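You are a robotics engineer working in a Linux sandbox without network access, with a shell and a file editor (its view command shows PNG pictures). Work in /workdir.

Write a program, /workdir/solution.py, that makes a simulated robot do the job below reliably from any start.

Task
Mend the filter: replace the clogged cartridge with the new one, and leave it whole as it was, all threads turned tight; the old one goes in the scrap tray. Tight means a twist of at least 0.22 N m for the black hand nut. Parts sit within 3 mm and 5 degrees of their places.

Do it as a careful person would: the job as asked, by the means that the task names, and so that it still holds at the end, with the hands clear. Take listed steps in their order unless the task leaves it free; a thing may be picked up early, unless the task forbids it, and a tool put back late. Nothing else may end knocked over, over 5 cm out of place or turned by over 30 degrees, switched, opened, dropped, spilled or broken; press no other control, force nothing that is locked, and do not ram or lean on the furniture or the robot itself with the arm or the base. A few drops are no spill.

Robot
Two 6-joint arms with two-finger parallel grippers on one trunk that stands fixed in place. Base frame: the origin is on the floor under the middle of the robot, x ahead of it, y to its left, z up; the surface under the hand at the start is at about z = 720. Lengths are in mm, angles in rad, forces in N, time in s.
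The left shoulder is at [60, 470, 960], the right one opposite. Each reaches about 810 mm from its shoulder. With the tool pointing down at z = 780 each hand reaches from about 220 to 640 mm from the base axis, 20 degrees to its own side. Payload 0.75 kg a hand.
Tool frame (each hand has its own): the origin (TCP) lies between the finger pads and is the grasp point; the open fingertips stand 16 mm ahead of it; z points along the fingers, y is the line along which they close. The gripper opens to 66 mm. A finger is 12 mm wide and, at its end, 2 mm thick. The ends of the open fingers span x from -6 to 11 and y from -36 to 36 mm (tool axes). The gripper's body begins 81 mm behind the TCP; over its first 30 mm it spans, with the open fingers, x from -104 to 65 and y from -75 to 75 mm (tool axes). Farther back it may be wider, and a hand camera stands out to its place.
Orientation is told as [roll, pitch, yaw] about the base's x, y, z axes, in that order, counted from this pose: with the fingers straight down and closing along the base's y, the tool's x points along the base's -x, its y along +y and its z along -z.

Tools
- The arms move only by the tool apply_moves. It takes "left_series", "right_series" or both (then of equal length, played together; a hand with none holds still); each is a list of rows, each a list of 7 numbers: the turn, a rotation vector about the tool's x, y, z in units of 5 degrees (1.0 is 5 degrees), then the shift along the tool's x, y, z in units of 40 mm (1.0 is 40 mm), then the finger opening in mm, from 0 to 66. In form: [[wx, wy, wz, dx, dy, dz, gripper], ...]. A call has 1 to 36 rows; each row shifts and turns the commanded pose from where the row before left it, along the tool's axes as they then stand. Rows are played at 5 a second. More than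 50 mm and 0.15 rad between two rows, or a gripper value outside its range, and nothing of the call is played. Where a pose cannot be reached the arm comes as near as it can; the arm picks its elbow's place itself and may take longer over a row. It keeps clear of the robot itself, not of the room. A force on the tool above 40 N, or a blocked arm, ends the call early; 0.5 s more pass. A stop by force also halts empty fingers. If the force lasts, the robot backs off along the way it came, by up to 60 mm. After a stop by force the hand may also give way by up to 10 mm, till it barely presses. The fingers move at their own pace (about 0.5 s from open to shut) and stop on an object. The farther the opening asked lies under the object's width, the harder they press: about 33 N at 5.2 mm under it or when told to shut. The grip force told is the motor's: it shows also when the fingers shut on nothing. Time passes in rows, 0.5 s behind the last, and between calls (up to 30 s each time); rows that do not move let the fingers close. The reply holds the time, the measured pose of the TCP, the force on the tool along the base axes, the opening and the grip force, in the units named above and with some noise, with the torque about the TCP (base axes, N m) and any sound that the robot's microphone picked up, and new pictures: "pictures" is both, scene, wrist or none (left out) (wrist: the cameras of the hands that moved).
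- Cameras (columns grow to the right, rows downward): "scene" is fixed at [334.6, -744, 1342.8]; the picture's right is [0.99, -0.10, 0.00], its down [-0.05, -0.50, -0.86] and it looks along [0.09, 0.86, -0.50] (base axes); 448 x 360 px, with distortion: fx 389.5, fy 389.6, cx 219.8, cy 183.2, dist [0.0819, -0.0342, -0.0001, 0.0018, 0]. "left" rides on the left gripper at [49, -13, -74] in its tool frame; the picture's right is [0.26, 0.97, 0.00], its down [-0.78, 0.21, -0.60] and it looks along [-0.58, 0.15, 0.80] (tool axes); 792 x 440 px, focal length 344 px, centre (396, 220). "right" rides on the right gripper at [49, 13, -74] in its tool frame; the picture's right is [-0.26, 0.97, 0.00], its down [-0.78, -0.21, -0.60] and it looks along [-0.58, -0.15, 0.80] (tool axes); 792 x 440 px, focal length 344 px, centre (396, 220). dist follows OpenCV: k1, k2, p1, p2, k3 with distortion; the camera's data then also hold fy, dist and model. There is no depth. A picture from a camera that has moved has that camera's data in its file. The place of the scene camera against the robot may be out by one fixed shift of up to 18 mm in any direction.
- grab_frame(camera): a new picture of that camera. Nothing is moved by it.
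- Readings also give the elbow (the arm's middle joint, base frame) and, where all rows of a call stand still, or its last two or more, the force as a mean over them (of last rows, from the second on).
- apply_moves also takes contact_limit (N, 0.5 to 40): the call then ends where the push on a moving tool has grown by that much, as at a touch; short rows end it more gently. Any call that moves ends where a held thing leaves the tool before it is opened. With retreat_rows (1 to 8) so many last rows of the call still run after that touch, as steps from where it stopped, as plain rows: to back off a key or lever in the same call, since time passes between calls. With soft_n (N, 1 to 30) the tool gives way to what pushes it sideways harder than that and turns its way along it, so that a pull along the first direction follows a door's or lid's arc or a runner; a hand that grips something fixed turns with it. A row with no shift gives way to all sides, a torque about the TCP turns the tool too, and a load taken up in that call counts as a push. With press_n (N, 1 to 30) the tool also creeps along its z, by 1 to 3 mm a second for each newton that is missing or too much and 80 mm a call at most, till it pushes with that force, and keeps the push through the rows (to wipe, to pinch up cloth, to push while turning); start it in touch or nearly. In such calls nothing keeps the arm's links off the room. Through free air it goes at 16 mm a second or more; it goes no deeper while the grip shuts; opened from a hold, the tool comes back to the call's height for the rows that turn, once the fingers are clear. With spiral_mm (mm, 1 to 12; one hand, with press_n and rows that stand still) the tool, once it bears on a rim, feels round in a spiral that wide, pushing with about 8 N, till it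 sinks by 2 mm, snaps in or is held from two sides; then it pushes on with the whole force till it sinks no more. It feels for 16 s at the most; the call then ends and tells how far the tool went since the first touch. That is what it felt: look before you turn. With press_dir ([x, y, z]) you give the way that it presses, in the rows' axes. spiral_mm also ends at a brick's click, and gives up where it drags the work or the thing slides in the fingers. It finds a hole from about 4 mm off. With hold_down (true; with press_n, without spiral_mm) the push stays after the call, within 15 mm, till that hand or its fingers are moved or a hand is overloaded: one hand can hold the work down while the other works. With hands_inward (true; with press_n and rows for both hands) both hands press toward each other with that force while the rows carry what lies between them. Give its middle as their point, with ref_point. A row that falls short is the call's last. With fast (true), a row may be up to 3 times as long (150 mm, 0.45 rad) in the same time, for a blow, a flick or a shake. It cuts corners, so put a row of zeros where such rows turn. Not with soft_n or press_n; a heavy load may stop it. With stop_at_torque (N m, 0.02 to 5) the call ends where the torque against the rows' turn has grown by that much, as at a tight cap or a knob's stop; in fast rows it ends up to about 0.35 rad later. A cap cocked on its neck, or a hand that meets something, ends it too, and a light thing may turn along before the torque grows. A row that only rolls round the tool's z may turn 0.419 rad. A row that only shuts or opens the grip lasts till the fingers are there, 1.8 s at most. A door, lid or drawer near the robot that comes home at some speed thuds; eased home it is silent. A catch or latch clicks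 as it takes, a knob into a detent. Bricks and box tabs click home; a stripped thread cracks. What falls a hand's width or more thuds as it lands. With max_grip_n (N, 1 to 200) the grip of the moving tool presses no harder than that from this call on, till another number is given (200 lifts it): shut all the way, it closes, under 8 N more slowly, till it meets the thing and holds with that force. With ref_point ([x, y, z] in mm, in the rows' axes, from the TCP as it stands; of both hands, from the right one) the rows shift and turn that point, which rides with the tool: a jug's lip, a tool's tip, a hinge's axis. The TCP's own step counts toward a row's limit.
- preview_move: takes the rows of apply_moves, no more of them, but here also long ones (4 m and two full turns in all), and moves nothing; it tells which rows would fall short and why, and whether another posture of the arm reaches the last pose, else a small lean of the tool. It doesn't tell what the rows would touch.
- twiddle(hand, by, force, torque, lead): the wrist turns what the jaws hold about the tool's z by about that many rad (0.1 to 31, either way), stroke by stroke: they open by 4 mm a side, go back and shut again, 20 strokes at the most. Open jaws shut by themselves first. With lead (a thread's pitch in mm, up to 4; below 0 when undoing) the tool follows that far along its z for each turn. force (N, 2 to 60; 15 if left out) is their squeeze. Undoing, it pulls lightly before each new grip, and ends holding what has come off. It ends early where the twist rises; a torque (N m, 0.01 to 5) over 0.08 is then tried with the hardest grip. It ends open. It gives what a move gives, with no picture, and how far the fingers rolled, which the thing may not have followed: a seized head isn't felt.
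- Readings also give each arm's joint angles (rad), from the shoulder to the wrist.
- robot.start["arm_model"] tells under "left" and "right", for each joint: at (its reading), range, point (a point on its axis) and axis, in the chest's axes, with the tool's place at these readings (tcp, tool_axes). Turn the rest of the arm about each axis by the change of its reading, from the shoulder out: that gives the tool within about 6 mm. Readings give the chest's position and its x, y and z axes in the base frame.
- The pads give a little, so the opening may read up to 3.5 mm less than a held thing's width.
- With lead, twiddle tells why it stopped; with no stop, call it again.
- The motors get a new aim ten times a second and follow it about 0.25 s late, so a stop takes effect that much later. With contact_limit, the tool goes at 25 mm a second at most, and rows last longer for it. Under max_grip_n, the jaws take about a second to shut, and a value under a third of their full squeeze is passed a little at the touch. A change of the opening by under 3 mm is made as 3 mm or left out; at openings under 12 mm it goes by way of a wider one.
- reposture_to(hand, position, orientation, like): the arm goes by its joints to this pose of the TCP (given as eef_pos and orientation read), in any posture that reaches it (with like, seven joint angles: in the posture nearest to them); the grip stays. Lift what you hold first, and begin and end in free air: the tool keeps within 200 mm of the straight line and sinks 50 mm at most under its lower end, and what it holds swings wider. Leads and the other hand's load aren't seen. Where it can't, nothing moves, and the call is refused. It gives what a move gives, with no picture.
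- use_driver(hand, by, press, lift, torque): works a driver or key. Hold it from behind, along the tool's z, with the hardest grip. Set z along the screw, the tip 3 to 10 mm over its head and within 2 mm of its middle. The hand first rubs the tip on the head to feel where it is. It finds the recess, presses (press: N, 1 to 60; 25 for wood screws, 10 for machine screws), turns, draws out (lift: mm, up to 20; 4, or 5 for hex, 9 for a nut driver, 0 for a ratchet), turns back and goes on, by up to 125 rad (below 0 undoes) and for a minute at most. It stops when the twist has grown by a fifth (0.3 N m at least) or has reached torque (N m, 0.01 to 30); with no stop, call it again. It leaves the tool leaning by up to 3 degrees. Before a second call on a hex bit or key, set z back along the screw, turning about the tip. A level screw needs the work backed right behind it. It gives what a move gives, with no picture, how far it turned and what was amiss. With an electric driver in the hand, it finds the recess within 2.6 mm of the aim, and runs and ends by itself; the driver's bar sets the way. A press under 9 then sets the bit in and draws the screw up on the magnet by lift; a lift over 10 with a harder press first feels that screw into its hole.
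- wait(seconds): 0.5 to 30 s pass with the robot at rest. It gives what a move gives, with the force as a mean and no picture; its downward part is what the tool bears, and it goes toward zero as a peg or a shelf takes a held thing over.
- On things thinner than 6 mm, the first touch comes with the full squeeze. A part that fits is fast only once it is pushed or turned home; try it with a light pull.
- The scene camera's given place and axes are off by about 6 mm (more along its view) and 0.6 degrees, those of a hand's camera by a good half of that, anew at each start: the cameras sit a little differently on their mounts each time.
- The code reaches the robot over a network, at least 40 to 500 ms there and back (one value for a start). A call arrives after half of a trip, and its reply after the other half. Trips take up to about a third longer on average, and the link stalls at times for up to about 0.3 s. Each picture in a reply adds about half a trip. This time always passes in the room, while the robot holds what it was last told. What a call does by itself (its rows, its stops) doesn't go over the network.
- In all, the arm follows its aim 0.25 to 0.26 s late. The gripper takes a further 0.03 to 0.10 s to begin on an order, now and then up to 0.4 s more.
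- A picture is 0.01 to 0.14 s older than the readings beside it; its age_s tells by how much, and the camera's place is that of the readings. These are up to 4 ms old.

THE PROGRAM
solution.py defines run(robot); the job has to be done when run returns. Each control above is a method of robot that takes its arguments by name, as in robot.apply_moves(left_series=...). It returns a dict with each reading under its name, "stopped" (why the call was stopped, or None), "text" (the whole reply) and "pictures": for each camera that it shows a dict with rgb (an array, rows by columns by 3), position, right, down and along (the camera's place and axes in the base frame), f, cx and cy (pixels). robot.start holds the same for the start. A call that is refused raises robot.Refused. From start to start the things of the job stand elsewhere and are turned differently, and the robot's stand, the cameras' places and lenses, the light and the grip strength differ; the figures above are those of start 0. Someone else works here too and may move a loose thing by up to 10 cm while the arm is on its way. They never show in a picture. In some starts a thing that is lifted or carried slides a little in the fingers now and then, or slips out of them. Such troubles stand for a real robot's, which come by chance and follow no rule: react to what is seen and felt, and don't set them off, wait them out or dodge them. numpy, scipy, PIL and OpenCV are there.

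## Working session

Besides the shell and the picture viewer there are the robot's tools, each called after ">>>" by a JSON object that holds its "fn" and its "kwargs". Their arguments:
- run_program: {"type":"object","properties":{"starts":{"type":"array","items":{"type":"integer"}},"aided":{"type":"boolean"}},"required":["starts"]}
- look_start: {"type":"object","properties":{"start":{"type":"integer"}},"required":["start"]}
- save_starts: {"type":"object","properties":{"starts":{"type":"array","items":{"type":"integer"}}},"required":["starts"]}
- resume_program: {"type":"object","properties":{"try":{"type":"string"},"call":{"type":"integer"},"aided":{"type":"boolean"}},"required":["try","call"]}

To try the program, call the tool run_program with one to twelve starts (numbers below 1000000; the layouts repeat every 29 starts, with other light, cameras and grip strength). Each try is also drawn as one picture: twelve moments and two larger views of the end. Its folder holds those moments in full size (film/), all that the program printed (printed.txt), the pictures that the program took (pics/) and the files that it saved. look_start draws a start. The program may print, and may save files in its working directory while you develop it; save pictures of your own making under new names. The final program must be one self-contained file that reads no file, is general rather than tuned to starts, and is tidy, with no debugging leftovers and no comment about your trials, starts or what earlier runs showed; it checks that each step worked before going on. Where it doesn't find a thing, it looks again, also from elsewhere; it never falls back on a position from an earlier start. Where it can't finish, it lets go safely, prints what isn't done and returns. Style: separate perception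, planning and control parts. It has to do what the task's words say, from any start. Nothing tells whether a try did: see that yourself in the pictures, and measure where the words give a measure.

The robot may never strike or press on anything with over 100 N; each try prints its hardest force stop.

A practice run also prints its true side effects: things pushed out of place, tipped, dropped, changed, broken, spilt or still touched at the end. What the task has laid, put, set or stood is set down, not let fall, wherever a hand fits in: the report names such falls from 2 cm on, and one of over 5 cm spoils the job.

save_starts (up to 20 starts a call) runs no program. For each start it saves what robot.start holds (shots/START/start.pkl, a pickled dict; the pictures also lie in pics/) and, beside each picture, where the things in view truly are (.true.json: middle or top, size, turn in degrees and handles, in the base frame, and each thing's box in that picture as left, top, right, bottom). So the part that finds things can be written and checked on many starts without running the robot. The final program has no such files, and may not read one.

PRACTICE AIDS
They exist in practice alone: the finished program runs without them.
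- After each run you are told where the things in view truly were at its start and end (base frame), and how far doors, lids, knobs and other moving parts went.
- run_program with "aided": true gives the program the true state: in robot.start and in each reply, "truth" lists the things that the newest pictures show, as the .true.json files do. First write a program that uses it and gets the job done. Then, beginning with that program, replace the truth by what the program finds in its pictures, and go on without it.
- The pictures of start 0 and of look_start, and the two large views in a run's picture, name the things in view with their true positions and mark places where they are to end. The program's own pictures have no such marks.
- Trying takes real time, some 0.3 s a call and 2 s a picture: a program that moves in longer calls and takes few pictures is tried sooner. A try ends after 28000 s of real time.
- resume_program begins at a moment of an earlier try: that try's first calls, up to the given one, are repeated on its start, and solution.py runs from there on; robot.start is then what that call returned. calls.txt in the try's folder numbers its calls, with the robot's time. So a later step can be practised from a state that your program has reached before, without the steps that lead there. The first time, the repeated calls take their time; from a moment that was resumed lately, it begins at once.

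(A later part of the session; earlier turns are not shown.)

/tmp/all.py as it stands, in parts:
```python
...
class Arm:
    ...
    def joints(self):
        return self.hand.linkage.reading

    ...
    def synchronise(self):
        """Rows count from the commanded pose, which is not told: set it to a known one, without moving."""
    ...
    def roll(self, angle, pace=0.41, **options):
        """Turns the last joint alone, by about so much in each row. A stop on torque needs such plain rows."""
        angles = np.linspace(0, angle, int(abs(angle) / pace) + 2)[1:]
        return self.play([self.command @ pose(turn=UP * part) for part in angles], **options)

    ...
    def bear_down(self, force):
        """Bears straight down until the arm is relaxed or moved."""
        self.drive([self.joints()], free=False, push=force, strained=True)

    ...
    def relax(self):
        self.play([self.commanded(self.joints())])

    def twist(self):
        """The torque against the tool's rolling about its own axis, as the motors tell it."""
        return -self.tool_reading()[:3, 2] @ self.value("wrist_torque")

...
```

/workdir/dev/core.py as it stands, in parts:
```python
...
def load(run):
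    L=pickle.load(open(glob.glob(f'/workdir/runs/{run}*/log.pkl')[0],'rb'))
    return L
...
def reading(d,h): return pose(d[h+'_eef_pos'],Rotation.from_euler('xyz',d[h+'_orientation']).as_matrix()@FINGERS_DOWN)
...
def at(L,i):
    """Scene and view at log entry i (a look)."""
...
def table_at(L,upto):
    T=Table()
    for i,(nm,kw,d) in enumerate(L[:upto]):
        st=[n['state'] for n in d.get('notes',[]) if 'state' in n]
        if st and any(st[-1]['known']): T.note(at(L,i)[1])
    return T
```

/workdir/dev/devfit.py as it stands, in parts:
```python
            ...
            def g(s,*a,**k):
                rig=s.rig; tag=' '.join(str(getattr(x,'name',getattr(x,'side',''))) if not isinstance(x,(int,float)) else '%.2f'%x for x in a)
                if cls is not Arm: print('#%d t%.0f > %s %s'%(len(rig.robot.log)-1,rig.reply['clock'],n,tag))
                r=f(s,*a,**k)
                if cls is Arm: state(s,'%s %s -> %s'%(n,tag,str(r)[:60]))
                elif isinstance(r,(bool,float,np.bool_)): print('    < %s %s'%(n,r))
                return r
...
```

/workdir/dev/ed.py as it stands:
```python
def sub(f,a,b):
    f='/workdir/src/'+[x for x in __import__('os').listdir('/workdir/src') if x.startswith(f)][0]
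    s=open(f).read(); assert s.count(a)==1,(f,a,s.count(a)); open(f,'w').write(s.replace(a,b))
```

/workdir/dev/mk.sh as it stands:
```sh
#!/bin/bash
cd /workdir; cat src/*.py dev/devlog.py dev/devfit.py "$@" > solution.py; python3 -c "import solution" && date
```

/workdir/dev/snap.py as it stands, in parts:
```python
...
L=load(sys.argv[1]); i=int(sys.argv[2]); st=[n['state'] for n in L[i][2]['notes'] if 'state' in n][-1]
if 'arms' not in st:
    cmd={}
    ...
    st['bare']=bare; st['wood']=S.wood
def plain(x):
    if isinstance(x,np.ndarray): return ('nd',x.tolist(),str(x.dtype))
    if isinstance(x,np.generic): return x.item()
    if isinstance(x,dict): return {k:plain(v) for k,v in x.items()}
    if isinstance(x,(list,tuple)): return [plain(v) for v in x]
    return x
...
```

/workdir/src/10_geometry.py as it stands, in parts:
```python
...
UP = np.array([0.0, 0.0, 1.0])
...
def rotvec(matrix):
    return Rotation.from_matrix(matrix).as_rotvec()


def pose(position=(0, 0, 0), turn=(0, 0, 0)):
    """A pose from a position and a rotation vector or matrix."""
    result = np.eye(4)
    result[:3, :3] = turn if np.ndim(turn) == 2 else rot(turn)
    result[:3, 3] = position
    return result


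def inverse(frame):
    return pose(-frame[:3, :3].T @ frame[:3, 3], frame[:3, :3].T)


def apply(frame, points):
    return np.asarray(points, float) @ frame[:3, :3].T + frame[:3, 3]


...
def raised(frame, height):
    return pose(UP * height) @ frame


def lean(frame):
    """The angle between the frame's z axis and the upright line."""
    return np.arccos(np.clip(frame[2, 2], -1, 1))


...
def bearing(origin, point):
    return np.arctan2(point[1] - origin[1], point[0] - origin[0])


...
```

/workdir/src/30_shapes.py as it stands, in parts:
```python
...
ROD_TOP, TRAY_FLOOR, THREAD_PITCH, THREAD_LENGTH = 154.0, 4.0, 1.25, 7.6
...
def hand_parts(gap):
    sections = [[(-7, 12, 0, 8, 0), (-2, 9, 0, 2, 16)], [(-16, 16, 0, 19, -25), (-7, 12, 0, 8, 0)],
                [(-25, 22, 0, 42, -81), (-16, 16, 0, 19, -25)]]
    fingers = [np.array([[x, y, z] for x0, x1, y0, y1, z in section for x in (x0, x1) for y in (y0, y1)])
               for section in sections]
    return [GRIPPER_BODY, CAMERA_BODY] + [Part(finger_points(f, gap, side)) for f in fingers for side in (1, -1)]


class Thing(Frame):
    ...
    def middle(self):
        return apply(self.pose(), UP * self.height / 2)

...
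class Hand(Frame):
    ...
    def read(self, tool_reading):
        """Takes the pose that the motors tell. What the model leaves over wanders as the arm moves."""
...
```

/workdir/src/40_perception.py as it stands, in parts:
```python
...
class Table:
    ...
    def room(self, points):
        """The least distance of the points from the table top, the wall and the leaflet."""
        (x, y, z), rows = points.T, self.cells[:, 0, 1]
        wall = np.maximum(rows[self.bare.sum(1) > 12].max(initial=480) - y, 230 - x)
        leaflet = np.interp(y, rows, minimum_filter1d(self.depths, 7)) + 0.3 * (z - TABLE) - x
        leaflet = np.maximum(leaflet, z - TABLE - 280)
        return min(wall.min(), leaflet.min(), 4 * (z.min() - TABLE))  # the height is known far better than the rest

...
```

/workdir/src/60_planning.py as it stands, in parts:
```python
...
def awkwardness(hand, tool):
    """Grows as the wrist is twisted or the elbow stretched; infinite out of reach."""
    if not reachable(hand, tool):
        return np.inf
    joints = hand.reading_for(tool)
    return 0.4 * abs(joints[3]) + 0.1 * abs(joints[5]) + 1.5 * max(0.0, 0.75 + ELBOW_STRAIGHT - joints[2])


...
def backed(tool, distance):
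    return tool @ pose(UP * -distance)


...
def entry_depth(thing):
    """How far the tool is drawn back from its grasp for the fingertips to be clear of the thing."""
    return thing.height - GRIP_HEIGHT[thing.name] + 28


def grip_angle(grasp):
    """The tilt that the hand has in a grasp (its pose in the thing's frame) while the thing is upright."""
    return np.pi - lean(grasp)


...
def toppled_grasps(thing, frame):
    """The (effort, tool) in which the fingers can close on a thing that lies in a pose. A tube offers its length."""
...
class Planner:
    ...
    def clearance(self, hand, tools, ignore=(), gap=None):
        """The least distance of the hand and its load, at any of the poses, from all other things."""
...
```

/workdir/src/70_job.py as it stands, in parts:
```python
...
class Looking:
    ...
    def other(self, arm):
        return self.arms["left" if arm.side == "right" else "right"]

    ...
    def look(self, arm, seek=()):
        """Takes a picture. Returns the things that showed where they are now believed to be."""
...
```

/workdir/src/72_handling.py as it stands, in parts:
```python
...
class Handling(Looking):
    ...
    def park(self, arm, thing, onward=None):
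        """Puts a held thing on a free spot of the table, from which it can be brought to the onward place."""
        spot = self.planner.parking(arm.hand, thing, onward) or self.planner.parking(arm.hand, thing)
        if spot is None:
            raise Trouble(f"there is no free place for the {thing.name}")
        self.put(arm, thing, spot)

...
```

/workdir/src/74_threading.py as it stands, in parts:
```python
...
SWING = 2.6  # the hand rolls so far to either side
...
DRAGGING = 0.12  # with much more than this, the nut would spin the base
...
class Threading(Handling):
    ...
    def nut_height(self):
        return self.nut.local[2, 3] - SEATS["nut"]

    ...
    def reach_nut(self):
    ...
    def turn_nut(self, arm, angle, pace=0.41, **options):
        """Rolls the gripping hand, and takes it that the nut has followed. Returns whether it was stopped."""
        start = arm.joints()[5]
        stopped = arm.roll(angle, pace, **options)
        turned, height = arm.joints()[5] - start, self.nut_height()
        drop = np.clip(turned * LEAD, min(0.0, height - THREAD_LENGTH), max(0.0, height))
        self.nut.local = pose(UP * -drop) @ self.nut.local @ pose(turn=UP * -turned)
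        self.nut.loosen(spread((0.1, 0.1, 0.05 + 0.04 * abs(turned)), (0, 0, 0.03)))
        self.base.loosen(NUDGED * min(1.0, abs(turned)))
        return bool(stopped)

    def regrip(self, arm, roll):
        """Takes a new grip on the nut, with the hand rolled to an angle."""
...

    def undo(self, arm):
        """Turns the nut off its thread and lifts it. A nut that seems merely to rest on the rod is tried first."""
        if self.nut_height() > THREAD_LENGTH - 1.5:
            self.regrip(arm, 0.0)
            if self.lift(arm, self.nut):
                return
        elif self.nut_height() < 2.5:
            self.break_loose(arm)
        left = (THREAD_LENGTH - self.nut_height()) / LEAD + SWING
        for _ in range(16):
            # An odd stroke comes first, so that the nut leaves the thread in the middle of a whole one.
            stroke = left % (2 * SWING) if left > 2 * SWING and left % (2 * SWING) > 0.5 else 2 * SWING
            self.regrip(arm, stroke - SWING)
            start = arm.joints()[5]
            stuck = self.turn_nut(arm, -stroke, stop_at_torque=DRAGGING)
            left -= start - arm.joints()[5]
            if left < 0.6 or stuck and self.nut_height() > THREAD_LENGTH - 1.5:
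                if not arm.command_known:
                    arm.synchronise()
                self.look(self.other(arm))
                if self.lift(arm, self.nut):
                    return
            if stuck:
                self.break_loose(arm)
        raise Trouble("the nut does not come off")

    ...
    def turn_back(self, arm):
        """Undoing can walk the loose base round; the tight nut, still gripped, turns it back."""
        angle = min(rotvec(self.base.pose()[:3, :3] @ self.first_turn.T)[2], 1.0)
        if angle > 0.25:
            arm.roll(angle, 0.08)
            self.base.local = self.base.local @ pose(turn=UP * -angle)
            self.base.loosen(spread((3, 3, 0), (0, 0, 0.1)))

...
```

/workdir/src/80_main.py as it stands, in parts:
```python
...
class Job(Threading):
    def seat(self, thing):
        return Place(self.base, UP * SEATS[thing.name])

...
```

```bash
cd /workdir; cat > /tmp/e.py <<'EOF'
exec(open('/workdir/dev/ed.py').read())
sub('74','''    def undo(self, arm):
        """Turns the nut off its thread and lifts it. A nut that seems merely to rest on the rod is tried first."""
        if self.nut_height() > THREAD_LENGTH - 1.5:
''','''    def nut_is_up(self):
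        return self.nut_height() > THREAD_LENGTH - 1.5

    def undo(self, arm):
        """Turns the nut off its thread and lifts it. A nut that seems merely to rest on the rod is tried first."""
        if self.nut_is_up():
''')
sub('74','''            start = arm.joints()[5]
            stuck = self.turn_nut(arm, -stroke, stop_at_torque=DRAGGING)
            left -= start - arm.joints()[5]
            if left < 0.6 or stuck and self.nut_height() > THREAD_LENGTH - 1.5:
                if not arm.command_known:
                    arm.synchronise()
                self.look(self.other(arm))
''','''            start = arm.joints()[5]
            if left > stroke + SWING:
                arm.bear_down(7)
            stuck = self.turn_nut(arm, -stroke, stop_at_torque=DRAGGING)
            left -= start - arm.joints()[5]
            arm.relax()
            if left < 0.6 or stuck and self.nut_is_up():
                self.look(self.other(arm))
''')
sub('74','''        angle = min(rotvec(self.base.pose()[:3, :3] @ self.first_turn.T)[2], 1.0)
        if angle > 0.25:
            arm.roll(angle, 0.08)
''','''        angle = rotvec(self.base.pose()[:3, :3] @ self.first_turn.T)[2]
        if 0.25 < angle < 2.5:
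            arm.roll(angle, 0.08)
''')
s=open('/workdir/dev/snap.py').read()
a=s.index("if 'arms' not in st"); b=s.index("def plain")
s=s[:a]+"if 'depths' not in st:\n    T=table_at(L,i+1); st['bare']=T.bare; st['depths']=T.depths\n"+s[b:]
open('/workdir/dev/snap.py','w').write(s)
EOF
python3 /tmp/e.py; cat > dev/exp.py <<'EOF'
def resumed(J):
    J.first_turn=J.base.pose()[:3,:3]
    a=J.reach_nut(); J.regrip(a,2.6); s=J.turn_nut(a,-2.0,stop_at_torque=.12); print('The turn',s,a.joints()[5],a.twist()); a.relax(); J.look(J.other(a)); print('The yaw',rotvec(J.base.pose()[:3,:3]@J.first_turn.T))
    J.undo(a); print('The nut is off'); J.park(a,J.nut,J.seat(J.nut))
EOF
python3 dev/snap.py 041_start3010 121; dev/mk.sh dev/snapdata.py dev/full.py dev/exp.py; sed -n 118,124p runs/041_start3010/calls.txt | cut -c1-100
```

```text
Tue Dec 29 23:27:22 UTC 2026
118 251.1 s reposture_to
119 252.3 s apply_moves
120 258.1 s apply_moves
121 258.4 s grab_frame
122 260.1 s reposture_to
123 263.4 s apply_moves
124 263.7 s grab_frame
```

>>> {"fn": "resume_program", "kwargs": {"try": "041_start3010", "call": 120, "aided": true}}

```text
start 3010: the program ran to its end; ended at 358 s after 55 calls; force stops 0; side effects: none; picture: runs/042_start3010/film.png
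truly, at the start (base frame, mm): water filter base middle [354.0, -25.0, 797.0], turned -84.0 degrees; new cartridge middle [489.0, -20.0, 770.0], turned 130.0 degrees; clear filter housing middle [341.0, 17.0, 805.0], turned -84.0 degrees; black hand nut middle [341.0, 17.0, 877.0], turned -84.0 degrees; clogged cartridge middle [341.0, 17.0, 804.0], turned -84.0 degrees; filter scrap top [510.0, 240.0, 724.0], turned -87.0 degrees; scrap tray middle [510.0, 240.0, 737.0], turned -87.0 degrees
truly, at the end (base frame, mm): water filter base middle [368.0, -10.0, 797.0], turned -62.0 degrees; new cartridge middle [489.0, -20.0, 770.0], turned 130.0 degrees; clear filter housing middle [340.0, 23.0, 805.0], turned -63.0 degrees; black hand nut middle [415.0, 451.0, 733.0], turned -67.0 degrees; clogged cartridge middle [340.0, 23.0, 804.0], turned -63.0 degrees; filter scrap top [510.0, 240.0, 724.0], turned -87.0 degrees; scrap tray middle [510.0, 240.0, 737.0], turned -87.0 degrees
settles [5 0 0 0 1] calls 56 t 357.4
The turn True 2.5591224689491776 0.07858500768014895 | The yaw [0.  0.  0.3] | The nut is off
AT []
```

```bash
cd /workdir; python3 dev/tr.py 042_start3010 8 36 | cut -c1-190; python3 - <<'EOF'
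exec(open('/workdir/dev/core.py').read())
L=load('042_start3010')
for i,(n,k,d) in enumerate(L):
    if k.get('stop_at_torque'): print(i,d['text'][:600])
EOF
```

```text
8 r n11 roll -0.36 g66 pos [170.7 -197.7 968.5] F [2 2 -4.] Tz 0.05 q5 0.44 gap 66.0 
9 look r rod [343.1 19.6 720 ] y-82 t0 N [343 19 884.] y87 t0 H [343 19 805.] y-82 t0 est [340.1 19.3] y-82 nh 8.1
10 l n2 roll 0.00 g52 pos [338.2 17.5 900.2] F [4 -7 2.] Tz -0.04 q5 -0.02 gap 51.9 
11 l n7 roll 2.60 g52 pos [338.4 17.6 900 ] F [-6 8 -3.] Tz 0.05 q5 -2.62 gap 51.9 
12 look l rod [343.1 19.6 720 ] y-82 t0 N [343 19 884.] y87 t0 H [343 19 805.] y-82 t0 est [340.1 19.4] y-82 nh 7.8
13 l n2 roll 0.00 g0 pos [338.5 17.4 900.2] F [4 -6 2.] Tz 0.01 q5 -2.62 gap 35.4 
14 l n5 roll -2.00 g0 0.12 pos [338.1 17.3 900.1] F [0 -2 -0.] Tz 0.06 q5 -2.56 gap 35.4 stopped in row 2 (
15 l n1 roll 0.00 g0 pos [338.1 17.3 900 ] F [-0 -1 -1.] Tz 0.06 q5 -2.56 gap 35.4 
16 look r rod [341.7 19 720 ] y-62 t0 N [343 19 884.] y89 t0 H [342 19 805.] y-63 t0 est [339.6 19.4] y-63 nh 7.8
17 l n2 roll 0.00 g52 pos [337.9 16.9 900.1] F [3 -6 2.] Tz 0.01 q5 -2.57 gap 52.2 
18 reposture_to
19 l n7 roll -2.55 g52 pos [338.2 16.8 901 ] F [-1 0 0.] Tz -0.02 q5 -0.03 gap 52.2 
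20 look l rod [341.7 19 720 ] y-62 t0 N [343 19 884.] y89 t0 H [342 19 805.] y-63 t0 est [339.7 19.4] y-63 nh 7.8
21 l n2 roll 0.00 g0 pos [338.6 16.8 900.9] F [6 -7 4.] Tz -0.03 q5 -0.02 gap 35.7 
22 l n6 roll 0.00 g0 pos [337.6 18.6 905.1] F [-5 8 -7.] Tz 0.04 q5 -0.02 gap 35.7 
23 look r rod [340.7 23 723 ] y-62 t1 N [341 22 889.] y89 t1 H [340 23 809.] y-63 t1 est [340.5 27.5] y-64 nh -120.5
24 l n5 roll -0.00 g0 pos [337.5 19.1 902.1] F [-2 3 4.] Tz -0.03 q5 -0.02 gap 35.7 
25 l n2 roll 0.00 g52 pos [338 17.7 902.1] F [-2 2 0.] Tz 0.00 q5 -0.02 gap 51.6 
26 l n7 roll 2.59 g52 pos [339.3 16.6 902.4] F [-6 8 -2.] Tz 0.08 q5 -2.60 gap 51.6 
27 look l rod [339.7 24 720 ] y-62 t0 N [340 23 884.] y89 t0 H [340 23 805.] y-63 t0 est [337.4 24 ] y-63 nh 7.8
28 l n4 roll -0.01 g52 pos [335.3 22.7 895.3] F [4 -8 -1.] Tz -0.03 q5 -2.61 gap 51.6 
29 l n4 roll 0.00 g52 pos [335.6 22.2 895.9] F [5 -10 -1.] Tz 0.00 q5 -2.61 gap 51.6 
30 l n4 roll 0.00 g52 pos [335.9 21.4 897.6] F [7 -12 1.] Tz -0.02 q5 -2.61 gap 51.6 
31 l n4 roll 0.00 g52 pos [335.4 21.9 897.9] F [7 -11 0.] Tz -0.01 q5 -2.62 gap 51.6 
32 l n2 roll 0.00 g0 pos [335.4 22.2 898.9] F [7 -12 2.] Tz -0.03 q5 -2.62 gap 35.4 
33 l n13 roll -5.20 g0 0.12 pos [335.9 22 899.6] F [2 -3 0.] Tz -0.01 q5 2.58 gap 35.4 
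34 l n1 roll 0.01 g0 pos [335.9 22.6 900.1] F [-5 8 1.] Tz 0.06 q5 2.58 gap 35.4 
35 look r rod [339.7 24 720 ] y-62 t0 N [340 23 886.] y27 t0 H [340 23 805.] y-63 t0 est [337.3 23.8] y-63 nh 7.8
14 clock: 282.3
left_eef_pos: [338.1, 17.3, 900.1]
left_orientation: [0.07, -0.019, 2.744]
left_ft_force: [0.5, -1.9, -0.2]
left_wrist_torque: [0.1, 0.25, 0.06]
left_finger_gap: 35.4
left_finger_force: 33.3
left_joint angles: [0.993, 0.667, 0.0, 1.105, 0.07, 1.347, -2.56]
left_elbow: [186.8, 275.0, 1158.9]
right_eef_pos: [170.8, -197.3, 969.3]
right_orientation: [0.087, -0.697, 0.958]
right_ft_force: [-1.3, 2.6, 1.0]
right_wrist_torque: [-0.24, -0.03, 0.01]
right_finger_gap: 66.0
right_finger_force: 0.1
right_joint angles: [1.257, -0.552, 0.0, 2.552, -0.237, 0.459, 0.442]
right_elbow: [27.0, -571
33 clock: 317.6
left_eef_pos: [335.9, 22.0, 899.6]
left_orientation: [0.05, 0.06, 1.608]
left_ft_force: [1.6, -2.6, 0.1]
left_wrist_torque: [0.11, -0.02, -0.01]
left_finger_gap: 35.4
left_finger_force: 33.0
left_joint angles: [0.991, 0.646, 0.0, 1.143, 0.077, 1.328, 2.578]
left_elbow: [184.9, 278.9, 1164.0]
right_eef_pos: [170.8, -197.6, 969.3]
right_orientation: [0.089, -0.698, 0.956]
right_ft_force: [0.6, 0.9, -0.2]
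right_wrist_torque: [-0.04, -0.02, 0.02]
right_finger_gap: 66.0
right_finger_force: 0.1
right_joint angles: [1.255, -0.553, 0.0, 2.553, -0.236, 0.457, 0.442]
right_elbow: [26.8, -57
```

```bash
cd /workdir; for r in 3002 3003 3004 3005 3009; do echo == $r; grep -n "Trouble\|DROP\|The found\|Not done\|mended\|> take\|> park" runs/041_start$r/trace.txt | cut -d: -f2- | cut -c1-110 | sed 's/ t[0-9]* > / /' | tr '\n' ';' | cut -c1-2200; echo; done
```

```text
== 3002
#127 park left nut ;#141 take housing;#158 park left housing ;#173 take old cartridge ;#204 take new cartridge ;#216 park right new cartridge ;The DROP new 0 d99 [558, -264, 817] #219;Trouble: the new cartridge has slipped out of the fingers;The found [479, -291, 741] t90 true [477, -290, 742] t90 @231;#231 take new cartridge ;#249 park right new cartridge ;Trouble: the new cartridge has slipped out of the fingers;The found [494, -238, 742] t89 true [492, -238, 742] t90 @261;#261 take new cartridge ;#272 park right new cartridge ;#287 take new cartridge ;#337 take housing ;The DROP hou 0 d211 [483, 437, 914] #350;Trouble: the housing has slipped out of the fingers;The found [498, 352, 749] t89 true [494, 354, 750] t90 @361;#361 take housing ;#371 park left housing ;#383 take housing ;Trouble: the housing is not seen;The found [454, 476, 746] t93 true [448, 477, 750] t90 @402;#402 take housing ;#462 take nut ;The filter is mended.;

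== 3003
#116 park left nut ;#131 take housing;#147 park left housing ;#161 take old cartridge ;#191 take new cartridge ;The DROP new 0 d126 [448, -221, 861] #205;Trouble: the new cartridge has slipped out of the fingers;The found [375, -171, 742] t90 true [377, -168, 742] t90 @216;#216 take new cartridge ;Trouble: the new cartridge is not where the fingers sought the new cartridge;The found [356, -198, 741] t90 true [357, -196, 742] t90 @241;#241 take new cartridge ;#255 park right new cartridge ;#267 take new cartridge ;#277 park right new cartridge ;#290 take new cartridge ;#333 take housing ;The DROP hou 0 d204 [354, 196, 912] #349;Trouble: the housing has slipped out of the fingers;The found [355, 195, 779] t0 true [353, 198, 779] t0 @356;#356 take housing ;#398 take nut ;The filter is mended.;

== 3004
#120 park right nut ;Trouble: the nut is not seen;The found [383, -410, 733] t0 true [380, -410, 733] t0 @142;#142 take housing;#160 park right housing ;#175 take old cartridge ;The DROP old 1 d148 [413, -137, 862] #192;Trouble: the old cartridge has slipped out of the fingers;The found [414, -137, 805] t0 true [412, -139, 804] t0 @200;#200 take old cartridge ;#235 take new cartridge ;#279 take housing ;Trouble: the housing has slipped out of the fingers;The found [619, -129, 746] t89 true [615, -131, 750] t90 @301;#301 take housing ;Trouble: the housing cannot be reached;#305 take housing ;Trouble: the housing cannot be reached;#309 take housing ;Trouble: the housing cannot be reached;#313 take housing ;Trouble: the housing cannot be reached;Not done: put the housing on; do the nut up tight; put the filter back in its place; get the hands clear.;

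== 3005
#127 park left nut ;#141 take housing;#158 park left housing ;#172 take old cartridge ;#202 take new cartridge ;The DROP new 0 d61 [507, -212, 775] #216;Trouble: the new cartridge has slipped out of the fingers;The found [434, -236, 742] t89 true [433, -237, 742] t90 @228;#228 take new cartridge ;Trouble: the new cartridge has slipped out of the fingers;The found [468, -402, 742] t90 true [466, -403, 742] t90 @251;#251 take new cartridge ;#264 park right new cartridge ;#278 take new cartridge ;#337 take housing ;The DROP hou 0 d184 [409, 442, 913] #354;Trouble: the housing has slipped out of the fingers;The found [410, 440, 779] t0 true [410, 439, 779] t0 @361;#361 take housing ;#403 take nut ;The filter is mended.;

== 3009
#145 park left nut ;#160 take housing;#180 park left housing ;#193 take old cartridge ;#224 take new cartridge ;#265 take housing ;Trouble: the housing is not seen;The found [764, -568, 749] t90 true [269, 184, 779] t0 @299;#299 take housing ;Trouble: the housing is not seen;The found [759, -566, 750] t89 true [269, 184, 779] t0 @328;#328 take housing ;Trouble: the housing is not seen;The found [766, -570, 748] t91 true [269, 184, 779] t0 @358;#358 take housing ;Trouble: the housing is not seen;The found [763, -568, 749] t90 true [269, 184, 779] t0 @390;#390 take housing ;Trouble: the housing is not seen;Not done: put the housing on; do the nut up tight; put the filter back in its place; get the hands clear.;
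```

```bash
cd /workdir; cat > dev/tr2.py <<'EOF'
# compact trace with the truth of one thing: tr2.py RUN FROM TO word
exec(open('/workdir/dev/core.py').read())
L=load(sys.argv[1]); a,b=(int(x) for x in sys.argv[2:4]); word=sys.argv[4]
for i,(nm,kw,d) in list(enumerate(L))[a:b]:
    s=nm
    if nm=='apply_moves':
        h=[k for k in kw if k.endswith('_series')][0][:-7]; R=np.array(kw[h+'_series']); T=reading(d,h)
        s='%s n%d g%d pos %s tilt %.2f F %s gap %.1f %s'%(h[0],len(R),R[-1,6],np.array(d[h+'_eef_pos']).round(),np.pi-lean(T),np.array(d[h+'_ft_force']).round(),d[h+'_finger_gap'],(d['stopped'] or '')[:30])
        if 'sound' in d['text']: s+=' '+[l for l in d['text'].split('\n') if 'sound' in l][0][:60]
    elif nm=='grab_frame':
        s='look '+kw['camera'][0]
        for t in d.get('truth',[]):
            if word in t['name'] and 'centre' in t: s+=' T %s y%d t%s'%(np.array(t['centre']),t['yaw'],t['tilt'])
        if d.get('notes'):
            S,v=at(L,i); t=[t for t in S.things.values() if word.replace('clogged','old') in t.name][0]; s+=' est %s l%.0f h%.0f'%(t.middle(),np.degrees(lean(t.pose())),np.degrees(bearing((0,0),t.pose()[:3,2])))
            if isinstance(t.parent,Hand): g=inverse(t.local); s+=' grasp %s z %s'%(g[:3,3],(10*g[:3,2]).round())
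    print(i,s.replace('. ',' ').replace('  ',' ').replace('  ',' ').replace('[ ','['))
EOF
python3 dev/tr2.py 041_start3002 232 252 new; python3 dev/tr2.py 041_start3005 229 241 new;  python3 dev/tr2.py 041_start3003 217 233 new
```

```text
232 reposture_to
233 r n12 g66 pos [536 -272 856.] tilt 0.30 F [8 4 1.] gap 66.0 
234 look r T [477 -290 742.] y108 t90 est [479.2 -290.7 741.5] l90 h18
235 r n6 g66 pos [516 -275 793.] tilt 0.30 F [2 1 -0.] gap 66.0 
236 look r T [477 -290 742.] y108 t90 est [479.2 -290.7 741.5] l90 h18
237 r n4 g66 pos [516 -276 794.] tilt 0.31 F [-14 -5 -1.] gap 66.0 
238 r n4 g66 pos [518 -276 794.] tilt 0.30 F [-14 -6 1.] gap 66.0 
239 r n4 g66 pos [518 -276 793.] tilt 0.30 F [-19 -8 2.] gap 66.0 
240 r n4 g66 pos [518 -276 791.] tilt 0.30 F [-14 -5 1.] gap 66.0 
241 r n4 g66 pos [518 -277 791.] tilt 0.30 F [-0 1 -0.] gap 66.0 
242 r n6 g66 pos [513 -279 770.] tilt 0.30 F [-5 -2 0.] gap 66.0 
243 r n4 g66 pos [513 -279 770.] tilt 0.30 F [-6 -3 -0.] gap 66.0 
244 r n4 g66 pos [512 -279 771.] tilt 0.31 F [-12 -5 2.] gap 66.0 
245 r n7 g66 pos [504 -283 742.] tilt 0.30 F [-5 -2 1.] gap 66.0 
246 r n4 g66 pos [504 -283 742.] tilt 0.30 F [-5 -2 1.] gap 66.0 
247 r n2 g0 pos [504 -283 742.] tilt 0.30 F [6 2 1.] gap 41.8 
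248 r n6 g0 pos [502 -284 780.] tilt 0.30 F [9 5 -4.] gap 41.8 
249 look r T [476 -292 780.] y108 t90 est [477.7 -291.9 780.7] l90 h17 grasp [1.9 -0.4 77.2] z [9 -2 -3.]
250 r n28 g0 pos [479 -241 928.] tilt 0.38 F [-6 -4 -3.] gap 0.0 stopped in row 11 (right hand)
251 reposture_to
229 reposture_to
230 r n36 g66 pos [333 -234 860.] tilt 0.56 F [2 2 5.] gap 65.9 
231 r n11 g66 pos [335 -244 839.] tilt 0.67 F [2 4 -1.] gap 65.9 
232 look r T [433 -237 742.] y-71 t90 est [434.3 -235.6 742 ] l89 h-161
233 r n6 g66 pos [375 -248 788.] tilt 0.66 F [2 2 -5.] gap 65.9 
234 look r T [433 -237 742.] y-71 t90 est [434.3 -235.6 742 ] l89 h-161
235 r n6 g66 pos [391 -249 770.] tilt 0.67 F [0 2 -1.] gap 65.9 
236 r n6 g66 pos [407 -250 748.] tilt 0.67 F [-2 -1 0.] gap 65.9 
237 r n2 g0 pos [408 -250 748.] tilt 0.67 F [-2 -1 0.] gap 42.8 
238 r n7 g0 pos [406 -251 791.] tilt 0.66 F [1 0 -0.] gap 0.0 stopped in row 6 (right hand):
239 reposture_to
240 l n2 g66 pos [265 316 1063.] tilt 0.23 F [1 -0 -2.] gap 65.9 
217 reposture_to
218 r n14 g66 pos [468 -233 825.] tilt 0.76 F [8 3 -1.] gap 65.8 
219 look r T [377 -168 742.] y-126 t90 est [368.5 -167.4 744.4] l86 h143
220 reposture_to
221 r n11 g66 pos [370 -164 855.] tilt 0.02 F [1 2 -4.] gap 65.8 
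222 look r T [377 -168 742.] y-126 t90 est [368.5 -168.8 743.9] l86 h143
223 r n6 g66 pos [370 -167 792.] tilt 0.02 F [-6 -6 -0.] gap 65.8 
224 look r T [377 -168 742.] y-126 t90 est [374 -173.8 742.1] l89 h144
225 r n4 g66 pos [378 -173 788.] tilt 0.02 F [-2 -3 -0.] gap 65.8 
226 r n6 g66 pos [378 -172 762.] tilt 0.02 F [-1 -1 -1.] gap 65.8 
227 r n6 g66 pos [379 -173 736.] tilt 0.02 F [-2 -2 1.] gap 65.8 
228 r n4 g66 pos [379 -173 736.] tilt 0.02 F [2 1 -1.] gap 65.8 
229 r n4 g66 pos [378 -173 736.] tilt 0.02 F [-4 -3 1.] gap 65.8 
230 r n2 g0 pos [378 -173 736.] tilt 0.02 F [-4 -3 0.] gap 39.6 
231 reposture_to
232 l n2 g66 pos [272 323 1063.] tilt 0.23 F [2 -2 1.] gap 66.0 
```

```bash
cd /workdir; cat dev/y9.py; cat dev/q9.py; grep -n -B3 -A1 "not seen" runs/041_start3009/trace.txt | head -12 | cut -c1-220; grep -B3 "not seen" runs/041_start3004/trace.txt | cut -c1-220; grep -B4 "not seen" runs/041_start3002/trace.txt | cut -c1-220
```

```text
exec(open('/workdir/dev/core.py').read()); exec(open('/workdir/dev/devfit.py').read().split('def snapshot')[0])
# replay looks from the state before them: y9.py RUN [seek=name] looks...
L=load(sys.argv[1]); seek=[a[5:] for a in sys.argv[2:] if a.startswith('seek=')]; ims=[]
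def before(L,i):
    j=i-1
    while not [n for n in L[j][2].get('notes',[]) if 'state' in n]: j-=1
    S,_=at(L,j)
    for h in HANDS: S.hands[h].read(reading(L[i-1][2] if 'left_eef_pos' in L[i-1][2] else L[i-2][2],h)); S.hands[h].gap=float((L[i-1][2] if 'left_eef_pos' in L[i-1][2] else L[i-2][2])[h+'_finger_gap'])
    (c,p),=L[i][2]['pictures'].items(); return S,S.view(c,rgb(p))
for i in [int(a) for a in sys.argv[2:] if a.isdigit()]:
    S,v=before(L,i); FITS.clear(); t0=time.time(); S.observe(v)
    for n in seek:
        t=[t for k,t in S.things.items() if k.startswith(n)][0]
        if t.known: S.forget(t)
        print("found",S.search(v,t),t.middle(),"lean %.0f head %.0f"%(np.degrees(lean(t.pose())),np.degrees(bearing((0,0),t.pose()[:3,2]))))
    print(i,len(FITS)," | ".join(sorted(FITS[3:],key=lambda f:-float(f.split()[-2]))[:8]),*['[%s %s %.1f]'%(t.name[:3],t.position()+t.pose()[:3,2]*t.height/2,np.degrees(lean(t.pose()))) for t in S.things.values() if isinstance(t.parent,Hand)],'%.1fs'%(time.time()-t0))
    ims.append(draw(S,v,label=str(i)))
sheet(ims,sc=.7)
# planner state: q9.py RUN name looks...
exec(open('/workdir/dev/core.py').read())
L=load(sys.argv[1])
for i in map(int,sys.argv[3:]):
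    S,v=at(L,i); S.table=table_at(L,i+1); P=Planner(S)
    t=[t for k,t in S.things.items() if k.startswith(sys.argv[2])][0]; F=t.pose()
    print(i,t.middle(),'head %.0f'%np.degrees(bearing((0,0),F[:3,2])),'from sh',[('%.0f'%np.degrees(heading_to(h,t.middle())),'%.0f'%range_to(h,t.middle())) for h in S.hands.values()],{k[:3]:o.position()[:2].round() for k,o in S.things.items() if o.parent is None})
    if t.parent is None:
        for m in (10,6,1): print('  ',m,[(h.name[0],'%.2f'%release_lean(t,g),'%.2f'%grip_angle(g),'%.0f'%g[2,3]) for h,T,g in islice(P.lying_holds(t,F,2,m),5)])
113-#265 t449 > approach left housing 
114-#269 l base 182 0.75 1.4 | hous 160 0.93 0.6 | nut 62 0.93 1.1 | tray 141 0.79 1.2
115-#271 l base 219 0.81 1.4 | hous NO 181 0.05 0.1 | hous NO 181 0.05 0.0 | hous NO 44 0.21 0.3 | hous NO 41 0.24 0.9 | hous NO 93 0.05 0.2 | hous NO 79 0.19 0.5 | tray 112 0.93 0.7
116:Trouble: the housing is not seen
117-#271 t459 > recover 
--
127-#299 t538 > take housing 
128-#299 t538 > approach right housing 
129-#302 r hous NO 136 0.26 4.9 | hous NO 151 0.25 3.2 | hous NO 86 0.23 1.3 | hous NO 116 0.18 0.8 | hous NO 120 0.10 0.5 | hous NO 101 0.22 0.6 | hous NO 143 0.17 1.2 | hous NO 112 0.11 0.3 | hous NO 132 0.26 2.2
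130:Trouble: the housing is not seen
131-#302 t551 > recover 
--
#131 lower  20.00 -> True [ 383.2 -409.1  743.4] Fz -0.8 Tz -0.08 gap 35.6 q5 -0.031 
#131 t276 > let_go right nut
#135 r nut NO 112 0.35 0.3 | nut NO 115 0.33 0.2 | new 106 0.93 0.2
Trouble: the nut is not seen
#388 l hous NO 124 0.35 2.3 | hous 86 0.76 1.4 | hous 142 0.42 3.0 | hous 108 0.65 0.9 | hous 107 0.83 1.0 | hous 107 0.71 1.2 | hous 108 0.71 1.0 | hous 107 0.85 1.3 | hous NO 65 0.22 1.8
    < approach False
#388 t731 > approach left housing 
#391 l hous NO 43 0.00 0.0 | hous NO 41 0.00 0.0 | tray 23 1.00 0.5
Trouble: the housing is not seen
```

```bash
cd /workdir; export OMP_NUM_THREADS=1; python3 dev/y9.py 041_start3009 269 271 | cut -c1-250; cp dev/m.png dev/m1.png; python3 dev/y9.py 041_start3004 135 301| cut -c1-250; cp dev/m.png dev/m2.png; python3 dev/y9.py 041_start3002 388 391| cut -c1-250; python3 -c "
import cv2,numpy as np
cv2.imwrite('dev/m.png',np.vstack([cv2.imread('dev/%s.png'%n) for n in ('m1','m2','m')]))"
```

```text
269 4 tray 141 0.79 1.2 0.2s
271 8 tray 144 0.87 0.8 | hous 135 0.79 1.4 | hous NO 42 0.23 0.9 | hous NO 44 0.20 0.5 | hous NO 66 0.06 0.4 1.0s
135 5 new 106 0.93 0.3 | nut 146 0.67 4.2 [nut [ 383.  -409.6  734.2] 0.5] 0.6s
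301 3  0.4s
388 2  0.2s
391 3  0.2s
```

View /workdir/dev/m.png

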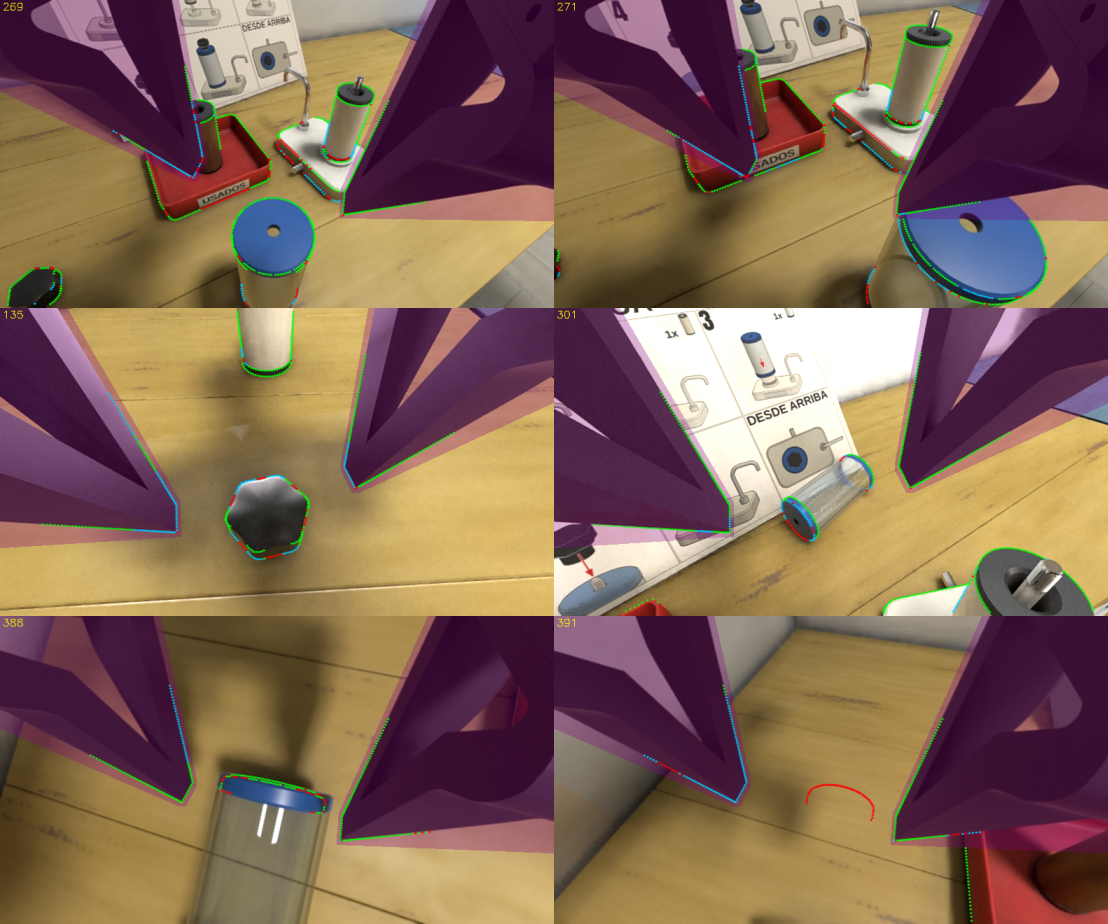

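```bash
cd /workdir; export OMP_NUM_THREADS=1; python3 dev/q9.py 041_start3004 hous 301; for r in 2004 2005; do grep "Trouble\|> take\|> recover" runs/040_start$r/trace.txt | tail -12 | tr '\n' ';' | cut -c1-400; echo; done; python3 dev/tr2.py 041_start3002 378 392 housing
```

```text
301 [ 619.4 -129.1  745.9] head 109 from sh [('-47', '820'), ('31', '655')] {'bas': array([ 414., -137.]), 'hou': array([ 638., -185.]), 'nut': array([ 383., -408.]), 'tra': array([512., 143.])}
   10 []
   6 []
   1 []
#273 t443 > recover ;#283 t460 > take housing ;Trouble: the housing cannot be reached;#283 t460 > recover ;#288 t470 > take housing ;Trouble: the housing cannot be reached;#288 t470 > recover ;#292 t473 > take housing ;Trouble: the housing cannot be reached;#292 t473 > recover ;#296 t476 > take housing ;Trouble: the housing cannot be reached;

#256 t435 > recover ;#266 t454 > take housing ;Trouble: the housing cannot be reached;#266 t454 > recover ;#270 t458 > take housing ;Trouble: the housing cannot be reached;#270 t458 > recover ;#274 t462 > take housing ;Trouble: the housing cannot be reached;#274 t462 > recover ;#278 t466 > take housing ;Trouble: the housing cannot be reached;

378 l n4 g0 pos [412 471 746.] tilt 0.04 F [-6 0 2.] gap 55.7 
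379 l n6 g0 pos [412 471 746.] tilt 0.03 F [1 -0 -2.] gap 55.7 
380 l n1 g0 pos [412 471 746.] tilt 0.03 F [0 0 -1.] gap 55.7 
381 l n2 g66 pos [412 472 746.] tilt 0.03 F [-5 -0 -2.] gap 65.8 
382 l n7 g66 pos [411 473 809.] tilt 0.04 F [-1 -1 -0.] gap 65.8 
383 look l T [448 477 750.] y-87 t90 est [453.4 475.2 748.8] l92 h3
384 reposture_to
385 l n9 g66 pos [527 482 852.] tilt 0.61 F [-6 -1 -0.] gap 65.8 
386 look l T [448 477 750.] y-87 t90 est [446.5 474 744.8] l97 h4
387 l n6 g66 pos [508 480 790.] tilt 0.61 F [2 -0 -1.] gap 65.8 
388 look l T [448 477 750.] y-87 t90 est [560.4 479.7 750.9] l89 h2
389 reposture_to
390 l n8 g66 pos [557 481 871.] tilt 0.03 F [2 -1 -2.] gap 65.8 
391 look l T [448 477 750.] y-87 t90 est [560.4 479.6 750.9] l89 h2
```

```bash
cd /workdir; export OMP_NUM_THREADS=1; python3 dev/q9.py 040_start2004 hous 283;python3 dev/q9.py 040_start2005 hous 266; cat dev/drops.py | head -30; for s in 1 2; do timeout 280 python3 dev/fake3.py $s 50 > /tmp/f3_$s.txt 2>&1 & done; wait; cat /tmp/f3_?.txt | cut -c1-170
```

```text
283 [644.4 -85.4 746.9] head 45 from sh [('-44', '806'), ('33', '700')] {'bas': array([379., -36.]), 'hou': array([ 603., -127.]), 'nut': array([ 342., -299.]), 'tra': array([563., 139.])}
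   10 [('r', '1.57', '2.06', '18'), ('r', '1.57', '2.21', '20'), ('r', '1.57', '2.21', '17'), ('r', '1.57', '2.21', '20'), ('r', '1.57', '2.36', '17')]
   6 [('r', '1.57', '2.06', '18'), ('r', '1.57', '2.21', '20'), ('r', '1.57', '2.21', '17'), ('r', '1.57', '2.21', '20'), ('r', '1.57', '2.36', '17')]
   1 [('r', '1.57', '2.06', '18'), ('r', '1.57', '2.21', '20'), ('r', '1.57', '2.21', '17'), ('r', '1.57', '2.21', '20'), ('r', '1.57', '2.36', '17')]
266 [322.2 418.7 748.4] head 140 from sh [('-11', '267'), ('74', '927')] {'bas': array([438.,  65.]), 'hou': array([367., 381.]), 'nut': array([362., 259.]), 'tra': array([566., 288.])}
   10 [('l', '0.00', '0.95', '92'), ('l', '0.00', '1.10', '92'), ('l', '0.00', '0.95', '94'), ('l', '0.00', '1.10', '93'), ('l', '0.00', '1.25', '92')]
   6 [('l', '0.00', '0.95', '92'), ('l', '0.00', '1.10', '92'), ('l', '0.00', '0.95', '94'), ('l', '0.00', '1.10', '93'), ('l', '0.00', '1.25', '92')]
   1 [('l', '0.00', '0.95', '92'), ('l', '0.00', '1.10', '92'), ('l', '0.00', '0.95', '94'), ('l', '0.00', '1.10', '93'), ('l', '0.00', '1.25', '92')]
# dev only: drop each part from a height while moving, and watch how it lands
NAMES={'nut':'black hand nut','housing':'clear filter housing','old cartridge':'clogged cartridge','new cartridge':'new cartridge'}
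def mend(J):
    J.calibrate(); J.survey(); R=J.rig.robot; rng=np.random.default_rng(int(abs(J.base.position()[1])))
    def where(t):
        T=[x for x in R.grab_frame(camera='scene')['truth'] if x['name']==NAMES[t.name]]
        return T[0] if T else None
    def drop(a,t):
        spot=J.planner.parking(t,{a.hand},lambda s:J.planner.placing(a.hand,t,s)[0]<1.5); J.carry(a,t,spot)
        h=rng.choice([45,90,170]); a.move(J.standing(t,spot,h)); J.rest(J.other(a))
        a.opening=min(66,WIDTH[t.name]+6); a.move(pose((0,20*rng.choice([-1,1]),0))@a.hand.pose(),7); J.scene.forget(t); a.fingers(66)
        tr=[where(t)]; a.move(within_reach(a.hand,raised(a.hand.pose(),max(0,1000-a.hand.position()[2])))); J.rest(a); tr.append(where(t)); R.wait(seconds=10); tr.append(where(t))
        print('The',t.name[:3],h,spot.position()[:2],*['%s t%s'%(x['centre'],x['tilt']) if x else '-' for x in tr])
        if tr[-1]:
            p=np.array(tr[-1]['centre']); b=J.nearest(p)[0]
            for d,sw in ((450,0),(300,0.5)): J.look_at(b,p,d,.05,sw); print('The #%d'%(len(R.log)-1))
            k=(np.linalg.norm(J.scene.cells[...,:2]-p[:2],axis=2)<90); BAD.append(k); J.rest(b)
    BAD=[]; fp=J.planner.free_places
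    def free(t):
        for k in BAD: J.scene.bare&=~k
        return fp(t)
    J.planner.free_places=free
    J.bring_near(); a=J.reach_nut(); J.undo(a); drop(a,J.nut)
    for t in (J.housing,J.old,J.new): drop(J.take(t),t)
Job.mend=mend
2 5 nut 1.6 [559. 495.] h121 sep 91 FAIL the left hand has no free way nut l0.15 ->(470,484,l1.0,t0.42) cpu 1
6 7 new 1.6 [591. -36.] h-72 sep 83 FAIL the new cartridge cannot be reached  cpu 0
7 22 nut 1.0 [448. 499.] h-148 sep 145 FAIL the nut cannot be reached nut l0.15 ->(459,470,l0.0,t0.85) cpu 41
16 4 new 1.6 [606. -95.] h149 sep 101 FAIL the new cartridge cannot be reached  cpu 0
17 11 nut 3.1 [356. 452.] h24 sep 209 FAIL the left hand has no free way nut l0.75 ->(412,409,l1.7,t0.64) cpu 1
24 6 old 1.6 [608. 122.] h-135 sep 48 FAIL the old cartridge cannot be reached  cpu 0
34 5 old 1.6 [649. 114.] h-56 sep 18 FAIL the old cartridge cannot be reached  cpu 0
bad 7
21 1 new 1.6 [ 550. -119.] h174 sep 0 FAIL the right hand has no free way new r0.30 ->(362,-545,l1.6,t0.00) cpu 2
26 27 new 1.6 [577. -91.] h127 sep 20 FAIL the new cartridge cannot be reached  cpu 0
34 9 old 1.6 [588.  44.] h-134 sep 20 FAIL the old cartridge cannot be reached  cpu 0
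42 2 nut 1.6 [488. 167.] h-21 sep 23 FAIL the nut cannot be reached  cpu 0
47 15 nut 1.6 [576. 457.] h176 sep 74 FAIL the nut cannot be reached nut l0.30 ->(499,497,l1.0,t0.27) nut l0.45 ->(500,499,l0.0,t0.55) cpu 22
bad 5
```

```bash
cd /workdir; export OMP_NUM_THREADS=1; cat > dev/q12.py <<'EOF'
exec(open('/workdir/dev/core.py').read())
L=load('041_start3004'); i=301
S,v=at(L,i); S.table=table_at(L,i+1); P=Planner(S); t=S.things['housing']; F=t.pose(); hands=list(S.hands.values())
print(S.table.depths[45:75], S.table.cells[45,0,1]); print('room of tube',S.table.room(apply(F,t.corners)+UP*20))
for (e,tool),h in product(toppled_grasps(t,F),hands):
    g=inverse(F)@tool; tools=[tool,backed(tool,entry_depth(t)),raised(tool,45)]
    aw=[awkwardness(h,o) for o in tools]
    if min(aw)<np.inf:
        sk=np.vstack([p.skin for p in hand_parts(66)])
        print(h.name,'e%.2f'%e,'gz %.0f ang %.2f'%(g[2,3],grip_angle(g)),'z',tool[:3,2].round(2),np.array(aw).round(1),'room %.0f'%S.table.room(apply(tool,sk)),'clear %.0f'%P.clearance(h,tools,[t,*hands],66.))
EOF
python3 dev/q12.py | cut -c1-200 | head -50
```

```text
[790. 790. 790. 790. 790. 790. 790. 790. 660. 660. 660. 650. 650. 650. 650. 650. 650. 650. 650. 640. 640. 640. 640. 640. 640. 640. 630. 630. 630. 630.] -270.0
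room of tube -3.525738670535361
right e0.28 gz 92 ang 1.56 z [ 0.3  0.1 -1. ] [inf 0.6 inf] room 0 clear 0
right e0.30 gz 91 ang 1.71 z [ 0.2  0.2 -0.9] [inf 0.4 inf] room 1 clear 1
right e0.37 gz 90 ang 1.86 z [ 0.2  0.4 -0.9] [inf 0.4 inf] room 2 clear 2
right e0.48 gz 89 ang 2.01 z [ 0.1  0.5 -0.9] [inf 0.5 inf] room -6 clear -6
right e0.64 gz 88 ang 2.16 z [ 0.1  0.6 -0.8] [inf 0.6 inf] room -16 clear -16
right e0.64 gz 91 ang 2.16 z [ 0.1  0.6 -0.8] [inf 0.6 inf] room -37 clear -37
right e0.48 gz 91 ang 2.01 z [ 0.1  0.5 -0.9] [inf 0.5 inf] room -25 clear -25
right e0.37 gz 91 ang 1.86 z [ 0.2  0.4 -0.9] [inf 0.4 inf] room -16 clear -16
right e0.30 gz 92 ang 1.71 z [ 0.2  0.2 -0.9] [inf 0.5 inf] room -4 clear -4
right e0.18 gz 59 ang 1.56 z [ 0.3  0.1 -1. ] [inf 0.4 inf] room -1 clear -1
right e0.20 gz 58 ang 1.71 z [ 0.2  0.2 -0.9] [inf 0.3 inf] room -1 clear -1
right e0.27 gz 57 ang 1.86 z [ 0.2  0.4 -0.9] [inf 0.4 0.6] room -7 clear -7
right e0.38 gz 56 ang 2.01 z [ 0.1  0.5 -0.9] [inf 0.5 0.7] room -14 clear -14
right e0.54 gz 55 ang 2.16 z [ 0.1  0.6 -0.8] [inf 0.6 inf] room -20 clear -20
right e0.54 gz 58 ang 2.16 z [ 0.1  0.6 -0.8] [inf 0.6 inf] room -37 clear -37
right e0.38 gz 58 ang 2.01 z [ 0.1  0.5 -0.9] [inf 0.4 inf] room -26 clear -26
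right e0.27 gz 58 ang 1.86 z [ 0.2  0.4 -0.9] [inf 0.4 0.7] room -16 clear -16
right e0.20 gz 58 ang 1.71 z [ 0.2  0.2 -0.9] [inf 0.4 inf] room -4 clear -4
right e0.18 gz 59 ang 1.56 z [ 0.3  0.1 -1. ] [inf 0.5 inf] room -4 clear -4
right e0.32 gz 21 ang 1.41 z [ 0.3 -0.1 -0.9] [inf 0.5 inf] room -12 clear -12
right e0.30 gz 20 ang 1.56 z [ 0.3  0.1 -1. ] [inf 0.3 0.6] room -12 clear -12
right e0.32 gz 19 ang 1.71 z [ 0.2  0.2 -0.9] [inf 0.2 0.5] room -12 clear -12
right e0.39 gz 18 ang 1.86 z [ 0.2  0.4 -0.9] [inf 0.3 0.6] room -11 clear -11
right e0.50 gz 17 ang 2.01 z [ 0.1  0.5 -0.9] [inf 0.5 0.7] room -13 clear -13
right e0.66 gz 15 ang 2.16 z [ 0.1  0.6 -0.8] [inf 0.6 inf] room -16 clear -16
right e0.66 gz 18 ang 2.16 z [ 0.1  0.6 -0.8] [inf 0.6 inf] room -18 clear -18
right e0.50 gz 18 ang 2.01 z [ 0.1  0.5 -0.9] [inf 0.4 0.7] room -14 clear -14
right e0.39 gz 19 ang 1.86 z [ 0.2  0.4 -0.9] [inf 0.3 0.6] room -11 clear -11
right e0.32 gz 19 ang 1.71 z [ 0.2  0.2 -0.9] [inf 0.3 0.5] room -9 clear -9
right e0.30 gz 20 ang 1.56 z [ 0.3  0.1 -1. ] [inf 0.3 0.6] room -10 clear -10
right e0.32 gz 21 ang 1.41 z [ 0.3 -0.1 -0.9] [inf 0.6 inf] room -10 clear -10
```

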